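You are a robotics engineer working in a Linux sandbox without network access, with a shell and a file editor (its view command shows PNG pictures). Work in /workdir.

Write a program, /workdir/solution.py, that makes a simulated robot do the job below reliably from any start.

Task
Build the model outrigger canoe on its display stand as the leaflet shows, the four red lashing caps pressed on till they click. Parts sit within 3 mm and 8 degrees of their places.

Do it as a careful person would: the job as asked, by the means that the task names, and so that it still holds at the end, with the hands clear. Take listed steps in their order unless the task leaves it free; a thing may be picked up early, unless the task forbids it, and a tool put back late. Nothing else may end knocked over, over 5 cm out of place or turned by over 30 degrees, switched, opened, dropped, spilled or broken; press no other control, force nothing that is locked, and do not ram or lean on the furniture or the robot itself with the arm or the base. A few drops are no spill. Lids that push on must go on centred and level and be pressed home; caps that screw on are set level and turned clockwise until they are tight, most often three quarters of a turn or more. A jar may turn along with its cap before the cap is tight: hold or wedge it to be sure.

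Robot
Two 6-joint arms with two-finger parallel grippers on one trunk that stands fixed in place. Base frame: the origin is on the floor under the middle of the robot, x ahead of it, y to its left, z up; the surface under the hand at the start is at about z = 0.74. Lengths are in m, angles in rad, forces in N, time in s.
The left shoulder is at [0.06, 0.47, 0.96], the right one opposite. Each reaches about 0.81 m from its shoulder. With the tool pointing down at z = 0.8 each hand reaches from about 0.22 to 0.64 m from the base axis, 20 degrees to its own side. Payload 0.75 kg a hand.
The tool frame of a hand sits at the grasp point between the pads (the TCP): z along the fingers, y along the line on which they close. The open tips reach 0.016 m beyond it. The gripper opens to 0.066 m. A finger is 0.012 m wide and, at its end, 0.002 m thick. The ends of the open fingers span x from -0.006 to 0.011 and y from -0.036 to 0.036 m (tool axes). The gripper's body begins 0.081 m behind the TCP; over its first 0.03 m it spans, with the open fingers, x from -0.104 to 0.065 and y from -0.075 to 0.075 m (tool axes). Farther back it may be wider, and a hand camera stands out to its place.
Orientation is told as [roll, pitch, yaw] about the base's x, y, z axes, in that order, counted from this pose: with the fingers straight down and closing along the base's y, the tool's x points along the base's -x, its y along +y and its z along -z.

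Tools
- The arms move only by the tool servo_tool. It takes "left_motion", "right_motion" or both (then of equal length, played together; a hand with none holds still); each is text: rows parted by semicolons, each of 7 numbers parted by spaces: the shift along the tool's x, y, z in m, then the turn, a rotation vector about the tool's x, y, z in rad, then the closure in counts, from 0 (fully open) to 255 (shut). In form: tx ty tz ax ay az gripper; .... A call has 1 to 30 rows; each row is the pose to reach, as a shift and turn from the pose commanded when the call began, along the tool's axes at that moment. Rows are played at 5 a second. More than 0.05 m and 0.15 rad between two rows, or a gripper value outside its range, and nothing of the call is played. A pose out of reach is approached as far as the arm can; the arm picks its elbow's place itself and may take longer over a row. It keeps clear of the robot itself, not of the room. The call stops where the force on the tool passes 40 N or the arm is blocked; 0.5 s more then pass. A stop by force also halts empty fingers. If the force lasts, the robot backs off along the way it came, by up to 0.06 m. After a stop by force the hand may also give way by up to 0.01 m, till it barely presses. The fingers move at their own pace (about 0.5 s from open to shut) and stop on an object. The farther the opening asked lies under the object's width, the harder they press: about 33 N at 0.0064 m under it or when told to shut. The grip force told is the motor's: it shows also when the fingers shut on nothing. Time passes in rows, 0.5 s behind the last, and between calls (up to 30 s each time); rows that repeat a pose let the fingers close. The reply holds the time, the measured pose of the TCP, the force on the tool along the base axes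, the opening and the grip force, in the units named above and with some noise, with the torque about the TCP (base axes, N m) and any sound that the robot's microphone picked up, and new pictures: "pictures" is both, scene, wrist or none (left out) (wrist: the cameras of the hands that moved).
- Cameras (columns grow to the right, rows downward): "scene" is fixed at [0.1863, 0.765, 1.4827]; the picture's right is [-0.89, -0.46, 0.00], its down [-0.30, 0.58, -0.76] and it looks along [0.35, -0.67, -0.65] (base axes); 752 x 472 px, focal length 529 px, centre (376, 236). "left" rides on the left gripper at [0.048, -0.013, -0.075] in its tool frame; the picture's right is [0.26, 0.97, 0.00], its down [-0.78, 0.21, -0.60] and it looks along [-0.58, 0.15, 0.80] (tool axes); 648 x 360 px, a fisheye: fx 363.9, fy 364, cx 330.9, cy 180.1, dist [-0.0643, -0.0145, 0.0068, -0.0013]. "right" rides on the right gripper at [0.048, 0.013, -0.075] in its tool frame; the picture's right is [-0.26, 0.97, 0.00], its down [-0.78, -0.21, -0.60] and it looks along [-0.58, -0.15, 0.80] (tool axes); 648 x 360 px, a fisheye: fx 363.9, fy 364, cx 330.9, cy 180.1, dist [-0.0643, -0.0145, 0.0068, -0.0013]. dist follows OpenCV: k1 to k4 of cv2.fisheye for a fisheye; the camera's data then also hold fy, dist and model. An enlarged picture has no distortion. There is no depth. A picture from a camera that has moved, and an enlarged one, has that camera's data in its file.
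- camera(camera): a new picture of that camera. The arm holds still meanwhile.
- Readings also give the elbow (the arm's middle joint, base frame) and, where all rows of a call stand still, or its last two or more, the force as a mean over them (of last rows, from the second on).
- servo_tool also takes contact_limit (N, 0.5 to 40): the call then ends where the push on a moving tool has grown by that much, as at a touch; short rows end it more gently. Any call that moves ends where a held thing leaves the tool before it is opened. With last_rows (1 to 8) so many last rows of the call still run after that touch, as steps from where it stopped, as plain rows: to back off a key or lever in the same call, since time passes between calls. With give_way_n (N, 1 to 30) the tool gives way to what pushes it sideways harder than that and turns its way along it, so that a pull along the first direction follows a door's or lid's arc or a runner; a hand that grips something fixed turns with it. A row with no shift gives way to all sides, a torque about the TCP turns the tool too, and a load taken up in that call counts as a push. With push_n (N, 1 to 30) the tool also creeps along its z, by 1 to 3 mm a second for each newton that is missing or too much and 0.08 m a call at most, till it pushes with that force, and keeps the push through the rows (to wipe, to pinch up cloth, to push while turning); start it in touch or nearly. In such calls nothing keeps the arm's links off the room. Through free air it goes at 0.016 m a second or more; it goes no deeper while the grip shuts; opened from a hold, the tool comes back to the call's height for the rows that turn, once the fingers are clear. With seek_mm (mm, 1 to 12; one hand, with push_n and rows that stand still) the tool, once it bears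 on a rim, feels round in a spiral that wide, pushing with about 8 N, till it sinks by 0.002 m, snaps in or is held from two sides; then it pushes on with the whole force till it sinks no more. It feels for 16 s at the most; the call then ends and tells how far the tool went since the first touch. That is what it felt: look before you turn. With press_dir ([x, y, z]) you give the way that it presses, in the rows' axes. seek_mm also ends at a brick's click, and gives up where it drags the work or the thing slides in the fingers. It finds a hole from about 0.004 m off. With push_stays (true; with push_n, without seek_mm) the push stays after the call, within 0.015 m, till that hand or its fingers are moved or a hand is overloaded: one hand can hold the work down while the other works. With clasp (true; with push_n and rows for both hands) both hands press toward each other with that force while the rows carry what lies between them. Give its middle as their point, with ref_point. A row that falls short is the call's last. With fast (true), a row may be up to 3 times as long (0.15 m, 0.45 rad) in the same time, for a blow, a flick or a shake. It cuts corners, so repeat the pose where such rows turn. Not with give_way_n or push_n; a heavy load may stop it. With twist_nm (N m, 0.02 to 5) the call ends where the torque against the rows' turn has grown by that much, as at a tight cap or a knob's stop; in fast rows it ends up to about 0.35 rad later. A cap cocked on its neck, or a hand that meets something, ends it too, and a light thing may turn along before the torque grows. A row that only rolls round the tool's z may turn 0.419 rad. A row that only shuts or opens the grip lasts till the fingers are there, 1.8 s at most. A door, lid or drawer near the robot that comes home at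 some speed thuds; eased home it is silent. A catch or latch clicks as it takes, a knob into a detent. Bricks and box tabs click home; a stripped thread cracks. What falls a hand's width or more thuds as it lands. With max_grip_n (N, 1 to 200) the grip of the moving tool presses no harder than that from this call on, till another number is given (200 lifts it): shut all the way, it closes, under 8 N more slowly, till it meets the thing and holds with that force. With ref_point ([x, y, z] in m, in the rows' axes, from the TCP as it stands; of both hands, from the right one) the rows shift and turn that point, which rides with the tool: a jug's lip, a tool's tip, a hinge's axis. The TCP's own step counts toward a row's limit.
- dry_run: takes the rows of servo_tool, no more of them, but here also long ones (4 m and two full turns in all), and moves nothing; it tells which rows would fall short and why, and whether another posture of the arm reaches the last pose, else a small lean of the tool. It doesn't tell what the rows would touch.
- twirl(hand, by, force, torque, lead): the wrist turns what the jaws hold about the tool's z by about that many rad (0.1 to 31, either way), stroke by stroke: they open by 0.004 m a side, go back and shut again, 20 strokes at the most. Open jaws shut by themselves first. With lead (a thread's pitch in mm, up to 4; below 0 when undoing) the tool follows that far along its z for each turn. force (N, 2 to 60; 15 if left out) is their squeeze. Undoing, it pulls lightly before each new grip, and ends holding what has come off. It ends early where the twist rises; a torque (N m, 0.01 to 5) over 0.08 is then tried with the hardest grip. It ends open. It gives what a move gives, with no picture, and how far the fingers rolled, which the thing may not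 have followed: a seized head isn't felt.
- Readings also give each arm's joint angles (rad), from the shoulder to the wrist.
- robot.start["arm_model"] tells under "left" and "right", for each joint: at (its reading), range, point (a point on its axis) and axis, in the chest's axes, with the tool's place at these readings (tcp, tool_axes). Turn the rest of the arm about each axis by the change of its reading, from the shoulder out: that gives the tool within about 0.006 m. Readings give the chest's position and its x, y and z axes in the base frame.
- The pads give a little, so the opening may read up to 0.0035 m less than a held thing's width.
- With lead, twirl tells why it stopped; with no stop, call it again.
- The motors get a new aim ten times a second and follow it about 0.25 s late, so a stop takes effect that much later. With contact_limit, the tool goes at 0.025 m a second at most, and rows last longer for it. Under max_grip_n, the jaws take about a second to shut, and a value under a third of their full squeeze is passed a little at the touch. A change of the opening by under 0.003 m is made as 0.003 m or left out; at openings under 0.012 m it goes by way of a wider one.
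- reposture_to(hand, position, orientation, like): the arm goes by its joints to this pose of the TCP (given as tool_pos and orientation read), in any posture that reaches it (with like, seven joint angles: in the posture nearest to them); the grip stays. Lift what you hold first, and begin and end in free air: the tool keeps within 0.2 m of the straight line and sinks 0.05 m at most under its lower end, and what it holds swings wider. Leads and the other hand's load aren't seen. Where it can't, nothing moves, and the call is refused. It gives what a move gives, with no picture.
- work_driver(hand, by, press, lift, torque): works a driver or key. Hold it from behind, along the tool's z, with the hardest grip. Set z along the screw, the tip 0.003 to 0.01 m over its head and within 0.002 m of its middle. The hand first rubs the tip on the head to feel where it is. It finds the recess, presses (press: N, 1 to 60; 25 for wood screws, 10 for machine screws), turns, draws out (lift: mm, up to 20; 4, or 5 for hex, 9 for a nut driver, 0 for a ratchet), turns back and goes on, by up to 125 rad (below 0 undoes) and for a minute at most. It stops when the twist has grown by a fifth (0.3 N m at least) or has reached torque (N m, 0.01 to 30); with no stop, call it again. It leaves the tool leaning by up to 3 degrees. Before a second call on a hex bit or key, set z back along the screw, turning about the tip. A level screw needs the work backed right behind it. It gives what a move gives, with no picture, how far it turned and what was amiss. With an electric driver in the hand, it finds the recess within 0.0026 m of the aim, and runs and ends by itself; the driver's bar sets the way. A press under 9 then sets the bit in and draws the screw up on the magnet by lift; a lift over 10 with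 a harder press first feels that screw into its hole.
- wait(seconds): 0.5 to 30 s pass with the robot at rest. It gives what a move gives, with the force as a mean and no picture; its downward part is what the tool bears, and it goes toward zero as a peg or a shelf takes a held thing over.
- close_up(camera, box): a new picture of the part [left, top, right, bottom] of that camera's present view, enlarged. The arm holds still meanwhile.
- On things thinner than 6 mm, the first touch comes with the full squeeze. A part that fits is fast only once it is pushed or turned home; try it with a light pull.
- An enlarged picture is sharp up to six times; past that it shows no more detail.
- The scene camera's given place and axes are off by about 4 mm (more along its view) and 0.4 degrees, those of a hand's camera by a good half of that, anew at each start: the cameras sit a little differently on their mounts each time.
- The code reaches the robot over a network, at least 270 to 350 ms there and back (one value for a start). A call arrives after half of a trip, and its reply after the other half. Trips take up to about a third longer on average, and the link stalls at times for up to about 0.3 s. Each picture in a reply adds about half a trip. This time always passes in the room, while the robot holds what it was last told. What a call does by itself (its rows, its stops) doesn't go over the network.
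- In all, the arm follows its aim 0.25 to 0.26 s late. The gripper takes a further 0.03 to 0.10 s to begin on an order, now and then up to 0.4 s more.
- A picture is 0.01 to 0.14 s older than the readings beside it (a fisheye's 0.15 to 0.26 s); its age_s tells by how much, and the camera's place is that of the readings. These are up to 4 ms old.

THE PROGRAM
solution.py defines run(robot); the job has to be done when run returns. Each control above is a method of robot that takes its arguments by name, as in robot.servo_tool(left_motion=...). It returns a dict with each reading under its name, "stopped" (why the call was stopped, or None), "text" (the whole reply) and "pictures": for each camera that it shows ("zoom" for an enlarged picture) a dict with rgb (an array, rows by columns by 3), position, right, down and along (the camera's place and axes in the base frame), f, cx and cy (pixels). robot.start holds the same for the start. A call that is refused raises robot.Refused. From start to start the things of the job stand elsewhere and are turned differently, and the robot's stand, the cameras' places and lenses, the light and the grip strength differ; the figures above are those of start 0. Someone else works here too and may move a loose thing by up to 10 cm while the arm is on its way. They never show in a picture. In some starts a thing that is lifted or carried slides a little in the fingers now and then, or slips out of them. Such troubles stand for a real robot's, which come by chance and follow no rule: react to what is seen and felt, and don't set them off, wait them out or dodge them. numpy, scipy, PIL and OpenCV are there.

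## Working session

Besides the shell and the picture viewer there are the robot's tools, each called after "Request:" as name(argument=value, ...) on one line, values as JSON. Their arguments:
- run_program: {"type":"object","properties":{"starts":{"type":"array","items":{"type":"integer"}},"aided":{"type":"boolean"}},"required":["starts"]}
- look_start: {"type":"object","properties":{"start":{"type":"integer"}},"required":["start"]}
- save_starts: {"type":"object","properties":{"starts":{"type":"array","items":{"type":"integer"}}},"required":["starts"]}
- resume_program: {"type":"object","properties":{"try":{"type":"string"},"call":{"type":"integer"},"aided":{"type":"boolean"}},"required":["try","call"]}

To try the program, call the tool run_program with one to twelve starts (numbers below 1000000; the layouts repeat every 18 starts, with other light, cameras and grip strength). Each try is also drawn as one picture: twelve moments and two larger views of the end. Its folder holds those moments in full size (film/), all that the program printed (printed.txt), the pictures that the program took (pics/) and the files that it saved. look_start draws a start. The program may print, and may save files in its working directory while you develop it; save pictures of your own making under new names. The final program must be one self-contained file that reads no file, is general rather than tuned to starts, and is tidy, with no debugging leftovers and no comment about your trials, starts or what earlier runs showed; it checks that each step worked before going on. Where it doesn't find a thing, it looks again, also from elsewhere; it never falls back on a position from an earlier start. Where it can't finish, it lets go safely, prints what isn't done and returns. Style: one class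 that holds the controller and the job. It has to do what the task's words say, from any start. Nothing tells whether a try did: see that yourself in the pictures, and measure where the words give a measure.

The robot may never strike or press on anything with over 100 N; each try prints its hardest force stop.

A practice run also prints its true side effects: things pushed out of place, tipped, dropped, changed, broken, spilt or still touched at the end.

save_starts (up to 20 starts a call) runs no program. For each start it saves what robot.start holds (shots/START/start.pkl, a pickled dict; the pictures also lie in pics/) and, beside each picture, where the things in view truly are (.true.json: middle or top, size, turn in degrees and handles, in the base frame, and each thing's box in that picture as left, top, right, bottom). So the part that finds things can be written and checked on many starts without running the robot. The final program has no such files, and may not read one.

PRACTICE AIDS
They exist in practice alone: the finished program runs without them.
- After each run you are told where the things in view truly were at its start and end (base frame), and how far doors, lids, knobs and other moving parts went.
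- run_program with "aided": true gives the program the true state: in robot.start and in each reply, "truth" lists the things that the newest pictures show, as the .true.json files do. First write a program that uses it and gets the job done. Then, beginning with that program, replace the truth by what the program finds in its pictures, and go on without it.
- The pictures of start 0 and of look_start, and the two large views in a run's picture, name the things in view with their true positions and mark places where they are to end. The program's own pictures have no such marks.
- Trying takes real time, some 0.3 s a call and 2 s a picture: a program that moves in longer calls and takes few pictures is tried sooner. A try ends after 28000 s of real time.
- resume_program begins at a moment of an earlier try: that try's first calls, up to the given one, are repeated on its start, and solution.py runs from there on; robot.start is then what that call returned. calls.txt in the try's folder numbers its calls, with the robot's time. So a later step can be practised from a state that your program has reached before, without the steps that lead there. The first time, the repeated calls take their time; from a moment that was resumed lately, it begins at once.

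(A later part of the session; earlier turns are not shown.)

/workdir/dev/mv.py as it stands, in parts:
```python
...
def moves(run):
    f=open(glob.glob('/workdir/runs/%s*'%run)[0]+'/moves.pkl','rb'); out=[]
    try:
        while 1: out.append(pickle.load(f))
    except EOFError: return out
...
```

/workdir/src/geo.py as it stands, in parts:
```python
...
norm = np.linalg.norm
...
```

View /workdir/v/a.png

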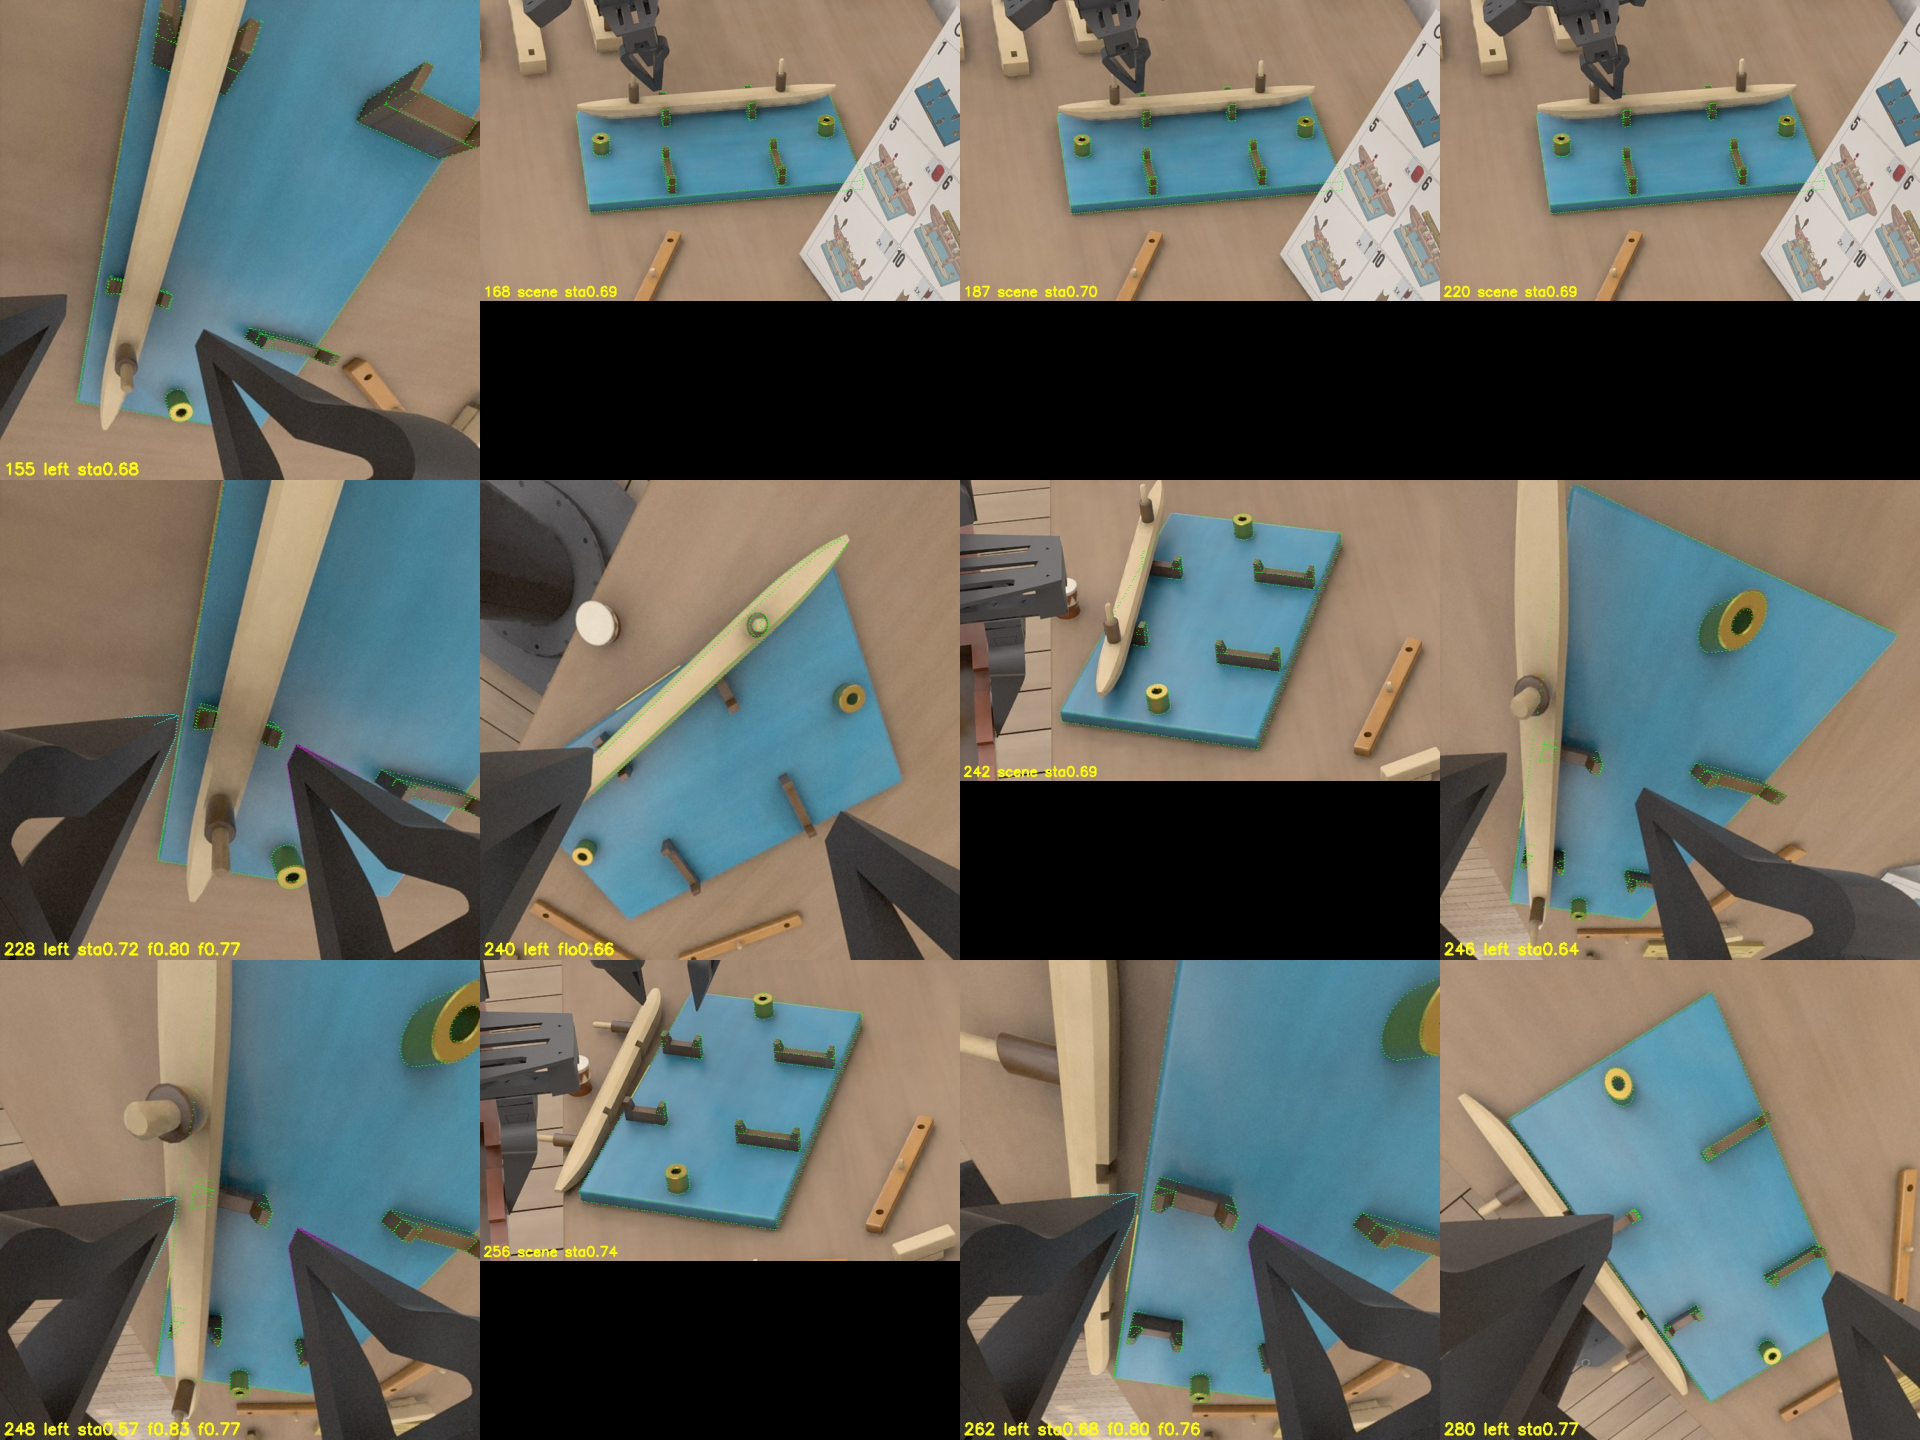

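```bash
cd /workdir/dev; export OMP_NUM_THREADS=1; cat mv.py; python mv.py 046_start67 160 164; python mv.py 046_start67 232 238; grep -n "def legs" -A16 ../src/body.py; grep -n "^LAG\|^STRETCHED\|^STIFF\|^JITTER\|^WOBBLE" ../src/body.py; grep -h "!! 163\|!! 215" ../runs/046_start67/log.txt | cut -c1-600
```

```text
"""python mv.py run a b : the moves between two calls"""
from aid import *
import glob
def moves(run):
    f=open(glob.glob('/workdir/runs/%s*'%run)[0]+'/moves.pkl','rb'); out=[]
    try:
        while 1: out.append(pickle.load(f))
    except EOFError: return out
if __name__=='__main__':
    for m in moves(sys.argv[1]):
        if int(sys.argv[2])<=m['n']<=int(sys.argv[3]):
            print(m['n'],m['hand'][0],m['count'],'q-aim',((m['q']-m['aims'][-1])*1e3).round().astype(int),'tcp',(tool_at(m['hand'],m['q'])[:3,3]*1e3).round().astype(int),'F',m['F'])
160 l 2 q-aim [ 1  7  5  0 -2  3] tcp [594 169 774] F [-3.4, 2.2, 3.6]
161 l 2 q-aim [ 5 54 13 -1  1  6] tcp [594 170 781] F [-3.3, 0.9, -8.5]
162 l 2 q-aim [ 3 52 13  1  3  1] tcp [595 171 782] F [2.1, -1.2, -3.4]
163 l 71 q-aim [ -554     8    -4   -13  -360 -2156] tcp [593 171 781] F [-23.0, 13.3, -0.2]
232 l 2 q-aim [-3 58  0  2 10 -2] tcp [595 169 781] F [12.0, -5.9, -6.3]
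233 l 2 q-aim [-4 55  2 -1  4 -2] tcp [597 169 783] F [27.0, -15.4, 0.7]
236 l 67 q-aim [  3  -8 -11  -1   8 -21] tcp [321  -1 794] F [-10.3, 18.2, 12.5]
237 l 2 q-aim [ 2  8 -4  3  5 -4] tcp [319   3 783] F [2.7, -5.2, 4.7]
238 l 8 q-aim [  1   0  23   2 -13   2] tcp [318  -6 823] F [-4.2, 9.3, 2.1]
10:STIFFNESS = np.array([43, 265, 227, 10.4, 37, 10.4])
11:WOBBLE = np.array([1.5, 2, 2, 3, 3, 3]) * 1e-3
13:LAG = np.array([[3.8, 52, 11.5, 2.6, 4.7, 4.5], [-3.1, 2.5, -1, -3.6, -5.2, -3.2]]) * 1e-3
15:JITTER = np.array([1.3, 2.5, 2.5, 2.2, 2.8, 2.5]) * 1e-3
   !! 163 servo_tool {'stopped in row 6 (left hand)': 'the force on the tool passed its limit at 40 N (the readings are from after the stop); the commanded pose is now the measured one', 'stopped': 'stopped in row 6 (left hand): the force on the tool passed its limit at 40 N (the readings are from after the stop); the c
   !! 215 servo_tool {'stopped in row 4 (left hand)': 'the force on the tool passed its limit at 40 N (the readings are from after the stop); the commanded pose is now the measured one', 'stopped': 'stopped in row 4 (left hand): the force on the tool passed its limit at 40 N (the readings are from after the stop); the c
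```

```bash
cd /workdir; cat src/body.py; cd dev; export OMP_NUM_THREADS=1; python - <<'EOF'
from mv import *
for m in moves('046_start67'):
    if m['n'] in(162,163,182,199,215,233,234,236): print(m['n'],m['count'],m['q0'].round(3),m['a0'].round(3),m['q'].round(3),m['aims'][-1].round(3))
EOF
```

```text
from sight import *

# ------------------------------------------------------------------ the gripper

FINGERS = {side: finger_shape(side) for side in (-1, 1)}
PAD = np.array([3.5, 0, 11]) * MM
TIP = PAD + Z * 0.005
WIDEST = 0.066
CLOSURES = ([0, 0.0099, 0.019, 0.035, 0.05, WIDEST], [255, 220, 180, 120, 60, 0])
STIFFNESS = np.array([43, 265, 227, 10.4, 37, 10.4])
WOBBLE = np.array([1.5, 2, 2, 3, 3, 3]) * 1e-3
# Friction leaves each joint this far from its aim (rad), after turning backward and forward.
LAG = np.array([[3.8, 52, 11.5, 2.6, 4.7, 4.5], [-3.1, 2.5, -1, -3.6, -5.2, -3.2]]) * 1e-3
# A joint that moves at all ends up about this far from where it should.
JITTER = np.array([1.3, 2.5, 2.5, 2.2, 2.8, 2.5]) * 1e-3


def gripper_body(hand):
    """The rail, wrist, motor and camera."""
    y = -13 * SIDE[hand]
    return [box(-23, 23, -79, 79, -109, -74), box(-37, 32, -34, 34, -225, -100), box(-110, -37, -26, 26, -149, -97), box(23, 69, y - 15, y + 15, -99, -72)]


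JAWS = [*[loft([oblong(-2, 9, 0, s * 2, 16), oblong(-32, 32, s * 5, s * 28, -62)]) for s in (-1, 1)],
        *[box(-32, 32, s * 5, s * 28, -80, -62) for s in (-1, 1)]]
BODY = {hand: shape(*gripper_body(hand)) for hand in HANDS}
GRIPPER = {hand: shape(*JAWS, *gripper_body(hand)) for hand in HANDS}
GRIPPER_SIDES = np.array([-1, 1, -1, 1, 0, 0, 0, 0])
GRIPPER_SLACK = np.array([0, 0, 2, 2, 4, 4, 4, 3]) * MM
LIMBS = {1: shape(box(-30, 85, -55, 55, -30, 325)), 2: shape(box(-28, 28, -42, 42, -25, 300))}


def gripper_gap(hand, points, opening):
    """The least gap between the gripper and points in the tool's frame."""
    near = points[(np.abs(points - [-0.02, 0, -0.1]) < [0.125, 0.115, 0.155]).all(1)]
    if not len(near):
        return 0.03
    planes = GRIPPER[hand].planes[:, :6]
    reach = planes[..., 3] - planes[..., 1] * GRIPPER_SIDES[:, None] * opening / 2 - GRIPPER_SLACK[:, None]
    return (planes[..., :3].reshape(-1, 3) @ near.T + reach.reshape(-1, 1)).reshape(-1, 6, len(near)).max(1).min()


def gripper_points(hand, opening, step=1):
    """Points on the gripper's surface, in the tool's frame."""
    return np.concatenate([BODY[hand].skin[::6 * step**2], *[form.skin[::step] + Y * side * opening / 2 for side, form in FINGERS.items()]])


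def tip_height(T, opening):
    """How high the lowest corner of the fingertips is."""
    x, y, z, height = np.moveaxis(T[..., 2, :], -1, 0)
    return height + z * 0.016 + np.minimum(x * -0.002, x * 0.009) - np.abs(y) * (opening / 2 + 0.002)


def headroom(T, corners):
    """How far points that ride on T (one pose or many) are from the table, and from the bench and the feet of the arms."""
    x, z = (T[..., i, :3] @ corners.T + T[..., i, 3:] for i in (0, 2))
    return np.minimum(z - TABLE, np.minimum(np.maximum(x - 0.18, z - 0.835), np.maximum(x - 0.13, z - 1.02))).min(-1)


def spread_for(width):
    """The opening with which the fingers go around something of this width."""
    return np.minimum(WIDEST, width + 13 * MM)


def raised(T, width):
    """A grasp's pose, moved up a little where the fingertips would touch the table."""
    return shifted(T, np.clip(TABLE + 1.5 * MM - tip_height(T, spread_for(width)), 0, 5 * MM)[..., None] * Z)


def skewed(T, width, askew):
    """A grasp's pose turned about the vertical, and the width it has to span: the fingers turn the part as they close."""
    R, pad = rotation(Z * askew), T[..., :3, :3] @ PAD + T[..., :3, 3]
    return shifted(frame(R) @ T, pad - pad @ R.T), width / math.cos(askew) + 0.022 * abs(math.tan(askew))
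162 2 [ 0.528  1.032  0.827 -0.056  1.098 -2.636] [ 0.523  0.978  0.814 -0.055  1.097 -2.642] [ 0.526  1.031  0.826 -0.054  1.099 -2.641] [ 0.523  0.978  0.814 -0.055  1.097 -2.642]
163 71 [ 0.526  1.031  0.826 -0.054  1.099 -2.641] [ 0.523  0.978  0.814 -0.055  1.097 -2.642] [ 0.526  1.025  0.84  -0.056  1.095 -2.635] [ 1.081  1.016  0.843 -0.043  1.454 -0.479]
182 69 [ 0.527  1.024  0.847 -0.053  1.084 -2.631] [ 0.53   0.972  0.833 -0.053  1.086 -2.631] [ 0.528  1.018  0.858 -0.055  1.078 -2.628] [ 1.081  1.018  0.847 -0.043  1.457 -0.48 ]
199 69 [ 0.531  1.028  0.86  -0.064  1.068 -2.616] [ 0.53   1.021  0.858 -0.062  1.068 -2.615] [ 0.531  1.029  0.859 -0.064  1.069 -2.616] [ 1.083  1.037  0.833 -0.048  1.459 -0.477]
215 67 [ 0.532  1.038  0.84  -0.061  1.091 -2.623] [ 0.532  1.027  0.843 -0.062  1.084 -2.62 ] [ 0.532  1.037  0.841 -0.061  1.091 -2.623] [ 1.079  1.037  0.832 -0.035  1.451 -0.483]
233 2 [ 0.531  1.027  0.837 -0.066  1.084 -2.617] [ 0.534  0.969  0.836 -0.068  1.074 -2.614] [ 0.531  1.024  0.838 -0.069  1.078 -2.617] [ 0.534  0.969  0.836 -0.068  1.074 -2.614]
236 67 [ 0.531  1.024  0.838 -0.069  1.078 -2.617] [ 0.534  0.969  0.836 -0.068  1.074 -2.614] [ 1.083  1.009  0.828 -0.049  1.492 -0.503] [ 1.079  1.017  0.839 -0.048  1.484 -0.482]
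```

```bash
cd /workdir; grep -n "STRETCHED" -B2 -A0 src/geo.py | head -20; grep -n "def legs" -A14 src/geo.py; cd dev; export OMP_NUM_THREADS=1; python - <<'EOF'
from mv import *
import glob,re
# force reading at the end of moves against elbow angle, where shoulder and elbow were preloaded against each other
rows=[]
for d in sorted(glob.glob('/workdir/runs/04[16]_*')):
    for m in moves(d.split('/')[-1]):
        e=(m['q']-m['aims'][-1])*1e3
        rows.append((m['q'][2],np.linalg.norm(m['F']),e[1],e[2]))
r=np.array(rows)
for lo in np.arange(0.5,1.3,0.05):
    s=r[(r[:,0]>=lo)&(r[:,0]<lo+0.05)]
    if len(s): print('%.2f'%lo,len(s),np.percentile(s[:,1],[50,90,99,100]).round(0))
EOF
grep -h "!! .*stopped" ../runs/04[16]_*/log.txt | cut -c1-60 | wc -l;  grep "!! .*stopped" ../runs/04[16]_*/log.txt | cut -c1-100
```

```text
103-JOINT_RANGE = np.array([[-2.0, -1.7, 0.47, -2.9, 0.22, -2.98], [2.0, 1.19, 3.0, 2.9, 2.16, 2.98]])
104-# With the elbow bent less than this, the joints' friction can read as a collision.
105:STRETCHED = 0.92
--
150-    """The waypoints of a move from a to b in which a stretched arm's shoulder and elbow never turn against each other."""
151-    way, path = b - a, []
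152:    if min(a[2], b[2]) > STRETCHED or way[1] * way[2] > -1e-6:
--
155-    for p, q in zip(ends, ends[1:]):
156-        upper_corner = np.where((np.arange(6) == 1) == (way[1] < 0), q, p)
157:        path += [upper_corner, q] if min(p[2], q[2]) < STRETCHED else [q]
149:def legs(a, b):
150-    """The waypoints of a move from a to b in which a stretched arm's shoulder and elbow never turn against each other."""
151-    way, path = b - a, []
152-    if min(a[2], b[2]) > STRETCHED or way[1] * way[2] > -1e-6:
153-        return [b]
154-    ends = np.linspace(a, b, int(abs(way[1]) / 0.08) + 2)
155-    for p, q in zip(ends, ends[1:]):
156-        upper_corner = np.where((np.arange(6) == 1) == (way[1] < 0), q, p)
157-        path += [upper_corner, q] if min(p[2], q[2]) < STRETCHED else [q]
158-    return path
0.50 1 [9. 9. 9. 9.]
0.55 8 [17. 31. 31. 31.]
0.60 27 [21. 27. 29. 29.]
0.65 24 [14. 30. 32. 32.]
0.70 40 [10. 25. 30. 30.]
0.75 32 [10. 25. 28. 29.]
0.80 94 [ 9. 21. 28. 31.]
0.85 135 [ 9. 23. 28. 30.]
0.90 316 [10. 24. 29. 32.]
0.95 613 [14. 27. 30. 31.]
1.00 1275 [11. 25. 30. 37.]
1.05 795 [12. 25. 28. 35.]
1.10 801 [10. 23. 27. 29.]
1.15 689 [10. 23. 26. 28.]
1.20 538 [11. 22. 25. 26.]
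1.25 548 [10. 21. 24. 25.]
19
../runs/041_start55/log.txt:   !! 577 servo_tool {'heard': 'snap', 'stopped in row 3 (left hand)': '
../runs/041_start55/log.txt:   !! 594 servo_tool {'stopped in row 3 (right hand)': 'the force on the
../runs/041_start55/log.txt:   !! 599 servo_tool {'stopped in row 4 (right hand)': 'the force on the
../runs/041_start55/log.txt:   !! 604 servo_tool {'stopped in row 4 (right hand)': 'the force on the
../runs/041_start55/log.txt:   !! 609 servo_tool {'heard': 'snap', 'stopped in row 3 (right hand)': 
../runs/041_start59/log.txt:   !! 99 servo_tool {'stopped in row 6 (left hand)': 'the force on the t
../runs/041_start59/log.txt:   !! 116 servo_tool {'stopped in row 5 (left hand)': 'the force on the 
../runs/041_start59/log.txt:   !! 838 servo_tool {'stopped in row 2 (right hand)': 'the force on the
../runs/041_start60/log.txt:   !! 608 servo_tool {'stopped in row 6 (right hand)': 'the held thing l
../runs/041_start60/log.txt:   !! 1030 servo_tool {'heard': 'thud', 'stopped in row 5 (right hand)':
../runs/041_start63/log.txt:   !! 552 servo_tool {'stopped in row 3 (right hand)': 'the force on the
../runs/041_start63/log.txt:   !! 556 servo_tool {'stopped in row 4 (right hand)': 'the force on the
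../runs/041_start65/log.txt:   !! 564 servo_tool {'heard': 'snap', 'stopped in row 3 (left hand)': '
../runs/046_start61/log.txt:   !! 133 servo_tool {'stopped in row 5 (right hand)': 'the force on the
../runs/046_start62/log.txt:   !! 87 servo_tool {'stopped in row 1 (right hand)': 'the held thing le
../runs/046_start67/log.txt:   !! 163 servo_tool {'stopped in row 6 (left hand)': 'the force on the 
../runs/046_start67/log.txt:   !! 182 servo_tool {'stopped in row 6 (left hand)': 'the force on the 
../runs/046_start67/log.txt:   !! 199 servo_tool {'stopped in row 5 (left hand)': 'the force on the 
../runs/046_start67/log.txt:   !! 215 servo_tool {'stopped in row 4 (left hand)': 'the force on the 
```

```bash
cd /workdir; for d in runs/039_* runs/041_* runs/046_*; do echo -n "$(basename $d): "; grep -h "grip stand\|not where it was dragged\|drag [0-9]\|----- [23] " $d/log.txt | awk '/grip stand/{printf "%s%d ", substr($5,1,1), $7} /dragged/{printf "LOST "} /drag [0-9]/{printf "[%s>%s]", $4,$6} /-----/{printf "| "}'; echo; done
```

```text
039_start21: [9.35>inf]| [9.40>0.45]l37 [0.88>0.05]l37 [0.30>0.00]| 
039_start24: | [1.90>0.63]l37 [1.31>0.66]l37 [1.40>0.65]l37 [1.20>0.65]l37 [0.68>0.56]| 
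039_start27: [5.98>5.15]l37 | [5.52>0.43]l37 [0.97>0.03]l37 [0.32>0.04]| 
039_start33: | [3.14>0.32]l37 [0.43>0.26]| 
039_start34: | [3.87>1.49]l37 [1.64>1.46][1.64>2.30]| 
039_start35: | [4.21>0.40]r37 [0.67>0.25][0.66>0.25]| 
039_start38: | [4.57>0.28]r37 [4.61>0.30]r37 [4.67>0.31]r37 [4.67>0.30]r37 [0.73>0.22]r37 [0.56>0.22][0.54>0.22]| 
039_start41: [13.88>9.77]l56 [10.97>9.11]l37 LOST | 
041_start54: [5.52>4.08]l37 | [4.82>0.43]l37 [1.05>0.37]l37 [0.74>0.36][0.68>0.36]| 
041_start55: [4.88>3.30]l37 [3.37>3.45][3.01>2.13]r37 | [2.07>0.22]l37 [0.42>0.20]| 
041_start58: | [3.72>0.45]l37 [0.64>0.39][0.61>0.39]| 
041_start59: [13.71>9.93]l37 [13.81>9.99]l37 [13.84>11.08]l37 | [11.82>0.66]l37 LOST [3.38>0.62]l37 LOST [2.48>0.64]l37 LOST [2.36>0.63]l37 [2.32>0.63]l37 [2.23>0.64]l37 [2.22>0.63]l37 LOST [2.21>0.62]l37 [2.19>0.62]l37 [2.19>0.64]l37 [2.10>0.62]l37 [1.80>0.61]l37 [1.75>0.63]l37 [1.72>0.65]l37 [1.71>0.65]l37 | 
041_start60: | [1.95>0.61]l37 [1.43>0.59]l37 [0.99>0.58][0.40>0.23]| 
041_start63: [5.78>4.85]l37 | [5.22>0.39]l37 [0.83>0.17]l37 [0.60>0.08]l37 [0.46>0.15]| 
041_start64: | [3.70>0.15]r37 [0.36>0.11]| | 
041_start65: [4.64>2.47]r56 [2.97>2.56][2.96>1.96]r56 [2.71>1.97]r56 [2.54>1.96]r56 [2.32>2.00]| [2.25>0.00]r56 [0.23>0.00]| 
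046_start56: | [4.56>0.29]r37 [0.71>0.26]r37 [0.58>0.28][0.52>0.28]| 
046_start57: | [5.27>0.10]l37 [0.75>0.06]l37 [0.43>0.01]| 
046_start61: | [4.13>0.45]l37 [0.56>0.36][0.55>0.38]| 
046_start62: | [3.97>0.08]l37 [0.49>0.04]l37 [0.29>0.03]| 
046_start66: | [4.52>0.71]r37 [1.55>0.87]r37 [1.32>0.91][0.57>0.46]| 
046_start67: | [12.00>0.94]l37 [12.07>0.89]l37 [12.06>0.89]l37 [12.07>0.88]l37 [12.06>0.88]l37 LOST [2.59>0.63]l37 [2.78>0.60]l37 [1.40>0.60]l37 [1.06>0.67][0.85>0.62]| 
046_start68: | [4.13>0.38]l37 [1.06>0.57]l37 [0.92>0.56][0.90>0.61]| 
046_start70: | [3.76>1.44]l37 [1.63>1.42][1.64>2.29]| 
```

```bash
cd /workdir; ls; wc -l src/*
```

```text
dev
pics
runs
shots
solution.py
src
start0
v
      0 src/__pycache__
     73 src/body.py
    486 src/core.py
    370 src/fit.py
    127 src/forms.py
    158 src/geo.py
    600 src/hands.py
      7 src/head.txt
    300 src/job.py
    116 src/kit.py
    242 src/seek.py
    141 src/shapes.py
    275 src/sight.py
   2895 total
```

```bash
cd /workdir; cat src/job.py
```

```text
from fit import *

# After so many seconds nothing new is begun.
PATIENCE = 5500


class Job(Fit):
    # -------------------------------------------------------------- bringing the stand within reach

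    @staticmethod
    def stand_gaps(poses, points, with_hull):
        """For each pose of the stand, the gap between the points and its board, and the hull's place on it if asked."""
        points = points[np.unique((points[:, :2] / 0.006).round(), axis=0, return_index=True)[1], :2]
        local = (points - poses[:, None, :2, 3]) @ poses[:, :2, :2]
        gaps = (np.abs(local) - TOPS["stand"][:2]).max(2)
        if with_hull:
            gaps = np.minimum(gaps, (np.abs(local - [0, 0.055]) - [0.205, 0.022]).max(2))
        return gaps.min(1, initial=1)

    def work_cost(self, poses, points):
        """How badly the stand would suit the work: it should lie across, near the front, between the arms and with room around it."""
        x, y = poses[:, :2, 3].T
        return (np.maximum(x - self.front, 4 * (self.front - x)) / 0.06 + (y / 0.09) ** 2 + np.arcsin(np.abs(poses[:, 0, 0]).clip(0, 1)) / 0.3
                + np.clip(1 - self.stand_gaps(poses, points, True) / 0.035, 0, 1.3))

    def best_drag(self, hands, without=()):
        """The best way for one of the hands to drag the stand, were these things gone."""
        stand = self.the("stand")
        W, grasps, solid = self.pose(stand), KINDS["stand"].grasps, self.cloud([stand, *without])
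        riders = np.concatenate([solid, *[apply(self.pose(thing), thing.form.skin) for thing in self.things if thing.parent is stand]])
        turns = (np.pi / 2 - heading(W)) % np.pi - np.array([0, np.pi])
        moves = itertools.product(np.linspace(0, self.front - W[0, 3], 13), (0, 0.02, -0.02, 0.05, -0.05, 0.08, -0.08, 0.12, -0.12, -0.16),
                                  [turn * share for turn in turns if abs(turn) < 1.9 for share in (1, 0.7, 0.35)] + [0])
        paths = np.array([[frame(rotation(Z * turn * share) @ W[:3, :3], W[:3, 3] + np.array([x, y, 0]) * share) for share in np.linspace(0, 1, 9)]
                          for x, y, turn in moves])
        points = solid[norm(solid[:, :2] - W[:2, 3] + [0.1, 0], axis=1) < 0.45]
        gaps = np.array([self.stand_gaps(paths[:, i], points, self.the("hull").parent is stand) for i in range(9)]).T
        costs = self.work_cost(paths[:, -1], points) + np.maximum(0, 0.5 - gaps[:, 2:].min(1) / 0.04)
        starts = {hand: self.stances("stand", W, hand, riders, 0.01)[0] for hand in hands}
        for i in np.argsort(costs):
            if (gaps[i] >= np.minimum(gaps[i, 0] - MM + 0.002 * np.arange(9), 0.007)).all():
                tools = paths[i, 2::3, None] @ np.array([grasp.T for grasp in grasps])
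                options = [(cost, hand, j) for hand in hands for j, cost in enumerate(starts[hand] + self.awkwardness(hand, tools, WIDEST, 0.01).max(0))]
                for cost, hand, j in sorted(options)[:3]:
                    if np.isfinite(cost + sum(self.tightness(hand, T, grasps[j].width, solid) for T in tools[:, j])):
                        return Record(cost=costs[i], path=paths[i], hand=hand, grasp=grasps[j], effort=cost)
        return Record(cost=np.inf, path=W[None], effort=0)

    def drag(self, path, hand, grasp):
        stand = self.the("stand")
        self.make_room(hand, path[::4] @ grasp.T)
        self.pick(stand, hand, grasp)
        self.play(hand, [self.solve(hand, shifted(W, Z * (self.pose(stand)[2, 3] - W[2, 3])) @ inverse(stand.T)) for W in path[1:]], 0.06, learn=False)
        pivot, self.drags = frame(p=apply(self.tool(hand), PAD)), self.drags + 1
        self.release(hand, None)
        self.lay(stand, 3, 0.08, pivot)
        riders = [thing for thing in self.things if thing.parent is stand]
        for thing in riders:
            self.loosen(thing, 0.5, 0.005)
        self.peer(hand, apply(self.pose(stand), np.array([[0.06, 0, 0.04], [-0.06, 0, 0.04]])), (0.26, 0.36), across=[0.5 * X, 0.5 * Y])
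        if not self.look(self.arms[hand].camera, [stand, *riders[:2]])[0] > FAIR:
            self.lose(stand, "the stand is not where it was dragged")

    def clear_way(self, without=()):
        """Parks the small parts that keep the stand from a good place, as far as there is room for them."""
        stuck, board = [], self.the("stand").form.skin[::4]
        for _ in range(6):
            loose = [thing for thing in self.loose() if thing.kind not in ("hull", "float") and not any(thing is other for other in stuck)
                     and self.pose(thing)[2, 3] < TABLE + 0.015 and self.ground(self.pose(thing)[:3, 3]) == TABLE]
            best = self.best_drag(HANDS, [*without, *loose])
            if not best.cost + 0.7 < self.best_drag(HANDS, without).cost:
                return
            clouds = [apply(self.pose(thing), thing.form.skin) for thing in loose]
            gaps = [min(self.stand_gaps(best.path, points, False).min(), self.stand_gaps(best.path[-1:], points, True)[0] - 0.012) for points in clouds]
            blocks = [thing for i in np.argsort(gaps) for thing in [loose[i]] if gaps[i] < 0.008 and np.isfinite(self.access(thing)[0])]
            if not blocks:
                return
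            keep_out = np.concatenate([*[apply(W, board * 1.1) for W in best.path], apply(best.path[-1], board * [1.55, 1.2, 1])])
            if len(self.free_spots(blocks[0], self.cloud(blocks[:1]), keep_out)[0]) < 10:
                stuck.append(blocks[0])
            else:
                self.park(blocks[0], keep_out)

    def empty_hands(self, but=None):
        for hand, arm in self.arms.items():
            if arm.load and arm.load is not but:
                self.set_aside(hand)

    def make_lane(self, without=()):
        """Clears the stand's way as well as can be done, and leaves the hands empty."""
        def attempt():
            self.empty_hands()
            self.clear_way(without)

        self.try_to(attempt, tries=3)
        self.recover()
        self.empty_hands()

    def bring_stand(self, good_enough=lambda: False):
        """Drags the stand toward the robot, as far as there is room or till it is good enough; each further drag has to promise more."""
        stand = self.the("stand")
        for _ in range(4):
            if good_enough():
                return
            now, best = self.work_cost(self.pose(stand)[None], self.cloud([stand]))[0], self.best_drag(self.free_hands())
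            self.note("drag %.2f -> %.2f" % (now, best.cost))
            if best.cost > now - 0.45 - 0.25 * max(0, self.drags - 3):
                return
            self.drag(best.path, best.hand, best.grasp)

    def hold_up(self, step):
        """Takes the float or the hull out of the stand's way, with the hand that is not needed for dragging."""
        stand, thing, finish = self.the("stand"), step.thing, {}
        for hand in HANDS:
            best = self.best_drag([OTHER[hand]], [thing])
            here, stand.T = stand.T, best.path[-1]
            finish[hand] = np.minimum(self.finishing(step, thing)[hand], 3 + self.leverage(step)) + 2 * min(best.cost, 20) + 0.3 * best.effort
            stand.T = here
        self.retire(self.fetch(thing, finish, 0))

    def make_way(self, step):
        """Brings the cradles for the float or the hull within easy reach."""
        def cost():
            return min(costs.min() for costs in self.finishing(step, step.thing).values())

        if step.kind == "float":
            self.bring_stand(lambda: cost() < 1.5)
            if cost() > 2.2 and step.thing.parent is None:
                self.hold_up(step)
                self.bring_stand(lambda: cost() < 1)
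        else:
            if step.thing.parent is None:
                self.make_lane([step.thing])
                self.hold_up(step)
            self.bring_stand()

    def bring_canoe(self):
        """Drags the stand on with the hull and the float on it, if it does not yet suit the work."""
        stand = self.the("stand")
        if self.work_cost(self.pose(stand)[None], self.cloud([stand]))[0] > 0.5:
            self.make_lane()
            self.bring_stand()

    # -------------------------------------------------------------- the job

    def choose(self, step):
        """Takes the loose part of the step's kind that is easiest to get at."""
        loose = [thing for thing in self.things if thing.kind == step.kind and thing.step is None]
        if not any(thing.found for thing in loose):
            self.find_again(loose[0])
        step.thing = min((thing for thing in loose if thing.found), key=lambda thing: self.access(thing)[0])
        step.thing.step = step

    def install(self, step):
        if step.thing is None:
            self.choose(step)
        thing, stand = step.thing, self.the("stand")
        self.empty_hands(thing)
        if thing.parent is not stand and self.carries(step):
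            raise RuntimeError("the %s has come off with other parts on it" % step.kind)
        if not thing.found:
            self.find_again(thing)
        if step.kind in ("float", "hull") and thing.parent is not stand:
            self.make_way(step)
        if step.kind == "tiki" and thing.parent is None:
            self.face(thing, 3)
        if thing.parent is stand:
            self.reconsider(step)
        if thing.parent is not stand or not self.in_place(step) and not self.carries(step):
            hand = self.fetch(thing, self.finishing(step, thing))
            self.fit(step, hand)
            self.release(hand, stand)
            if not self.shows(step, hand):
                self.reconsider(step)
        if step.kind == "tiki":
            self.face(thing, 6)
        if not self.in_place(step):
            raise Setback("the %s does not sit right" % step.kind)
        step.done = True

    def carries(self, step):
        """Tells whether other parts have been put on a step's part."""
        return any(host is step and other.thing and other.thing.parent is self.the("stand") for other in self.steps for host in other.hosts)

    def recover(self):
        """After a setback: finds out what the hands still hold, and looks for what has been lost."""
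        for hand, arm in self.arms.items():
            thing = arm.load
            if thing and self.opening(hand) < max(arm.held_at - 0.012, min(0.6 * MM, arm.held_at / 2)):
                arm.load = None
                self.forget(thing, fallen=True)
                self.slide(hand, shifted(self.tool(hand), Z * 0.03))
            elif thing is self.the("stand"):
                self.release(hand, None)
                self.forget(thing)
        for thing in self.things:
            if not thing.found and (thing.seen_at is not None or thing.kind == "stand" and thing.step):
                self.find_again(thing)

    def persist(self, action, *arguments, tries=7):
        """Does something, recovering from its setbacks."""
        for attempt in range(tries):
            if self.reading["t"] > PATIENCE:
                raise RuntimeError("the job takes too long")
            try:
                if attempt:
                    self.recover()
                return action(*arguments)
            except (Setback, ValueError, LookupError) as setback:
                self.note("SETBACK", repr(setback))
                last = setback
        raise Setback(last)

    def try_to(self, action, *arguments, tries):
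        """The same for something that the rest of the job does not depend on."""
        try:
            self.persist(action, *arguments, tries=tries)
        except Setback as setback:
            print(setback)

    def review(self):
        """Looks the canoe over from several sides, and reopens the steps whose parts are not as they should be."""
        stand, rays, doubted = self.the("stand"), [], [step for step in self.steps[1:] if step.done]
        for hand in 3 * HANDS:
            if not doubted:
                break
            self.retire(OTHER[hand])
            points = np.array([self.middle(step.thing) for step in doubted])
            size = norm(points - points.mean(0), axis=1).max()
            if self.peer(hand, points, (0.18 + 0.6 * size, 0.28 + 0.6 * size), across=rays):
                camera = self.arms[hand].camera
                rays.append(0.7 * unit(points.mean(0) - self.pose(camera)[:3, 3]))
                self.loosen(stand, [1, 1, 0.1], [0.001, 0.001, 0.004])
                self.look(camera, [stand, self.the("hull"), self.the("float")])
                for step in [step for step in doubted if unit(apply(inverse(self.pose(camera)), self.middle(step.thing))) @ unit([0, -0.15, 1]) > 0.8]:
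                    self.loosen(step.thing, 0.5, 0.012 if len(step.points) == 1 else 0.004, self.pose(step.thing))
                    score = self.look(camera, [step.thing, step.hosts[0].thing])[0]
                    self.note("review", step.kind, round(score, 2), self.rel(step))
                    if score > FAIR and self.in_place(step):
                        doubted = [other for other in doubted if other is not step]
        for step in doubted:
            step.done = False

    def build(self):
        self.persist(self.survey)
        stand, first = self.the("stand"), self.steps[0]
        stand.step, first.thing, first.done = first, stand, True
        self.snap("step0")
        self.carry_on()

    def press_caps(self):
        caps = [step for step in self.steps if step.kind == "cap" and step.done]
        for host in self.steps[2], self.steps[1]:
            pair = [cap for cap in caps if cap.hosts[0] is host]
            clicks = min(len(caps), self.clicks + sum(not cap.clicked for cap in pair))
            if len(pair) == 2 and clicks > self.clicks:
                self.try_to(self.press, pair, clicks, tries=6)

    def carry_on(self):
        stand = self.the("stand")
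        for _ in range(3):
            for step in self.steps:
                if not step.done and all(host.thing and host.thing.parent is stand or host.done for host in step.hosts):
                    self.note("-----", [other is step for other in self.steps].index(True), step.kind)
                    self.try_to(self.install, step, tries=3 if step.thing and step.thing.parent is stand else 8 + 4 * (step.kind in ("float", "hull")))
                    if step.kind == "hull" and step.done:
                        self.try_to(self.bring_canoe, tries=3)
                    if step.kind == "cap":
                        self.press_caps()
                    self.snap("step%d" % [other is step for other in self.steps].index(True))
            self.press_caps()
            self.try_to(self.review, tries=3)
            if all(step.done for step in self.steps) and self.clicks >= 4:
                return

    def let_down(self, hand):
        """Lowers what a hand holds till it bears on something, and lets go of it there."""
        with contextlib.suppress(Setback):
            self.slide(hand, self.grounded(hand, self.tool(hand)), learn=False, contact_limit=8)
        self.release(hand, None)

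    def finish(self):
        """Puts down what the hands still hold, takes them clear and tells what is left to do."""
        for hand, arm in self.arms.items():
            for action in (self.set_aside, self.set_aside, self.let_down, self.retire, self.retire):
                if arm.load or action == self.retire:
                    with contextlib.suppress(Setback):
                        action(hand)
        undone = [step.kind for step in self.steps if not step.done] + ["click of a cap"] * max(0, 4 - self.clicks)
        print("Not done: " + ", ".join(undone) if undone else "The canoe is built.")


def run(robot):
    job = Job(robot)
    try:
        job.build()
    except (Setback, RuntimeError) as reason:
        print(reason)
    finally:
        job.finish()
```

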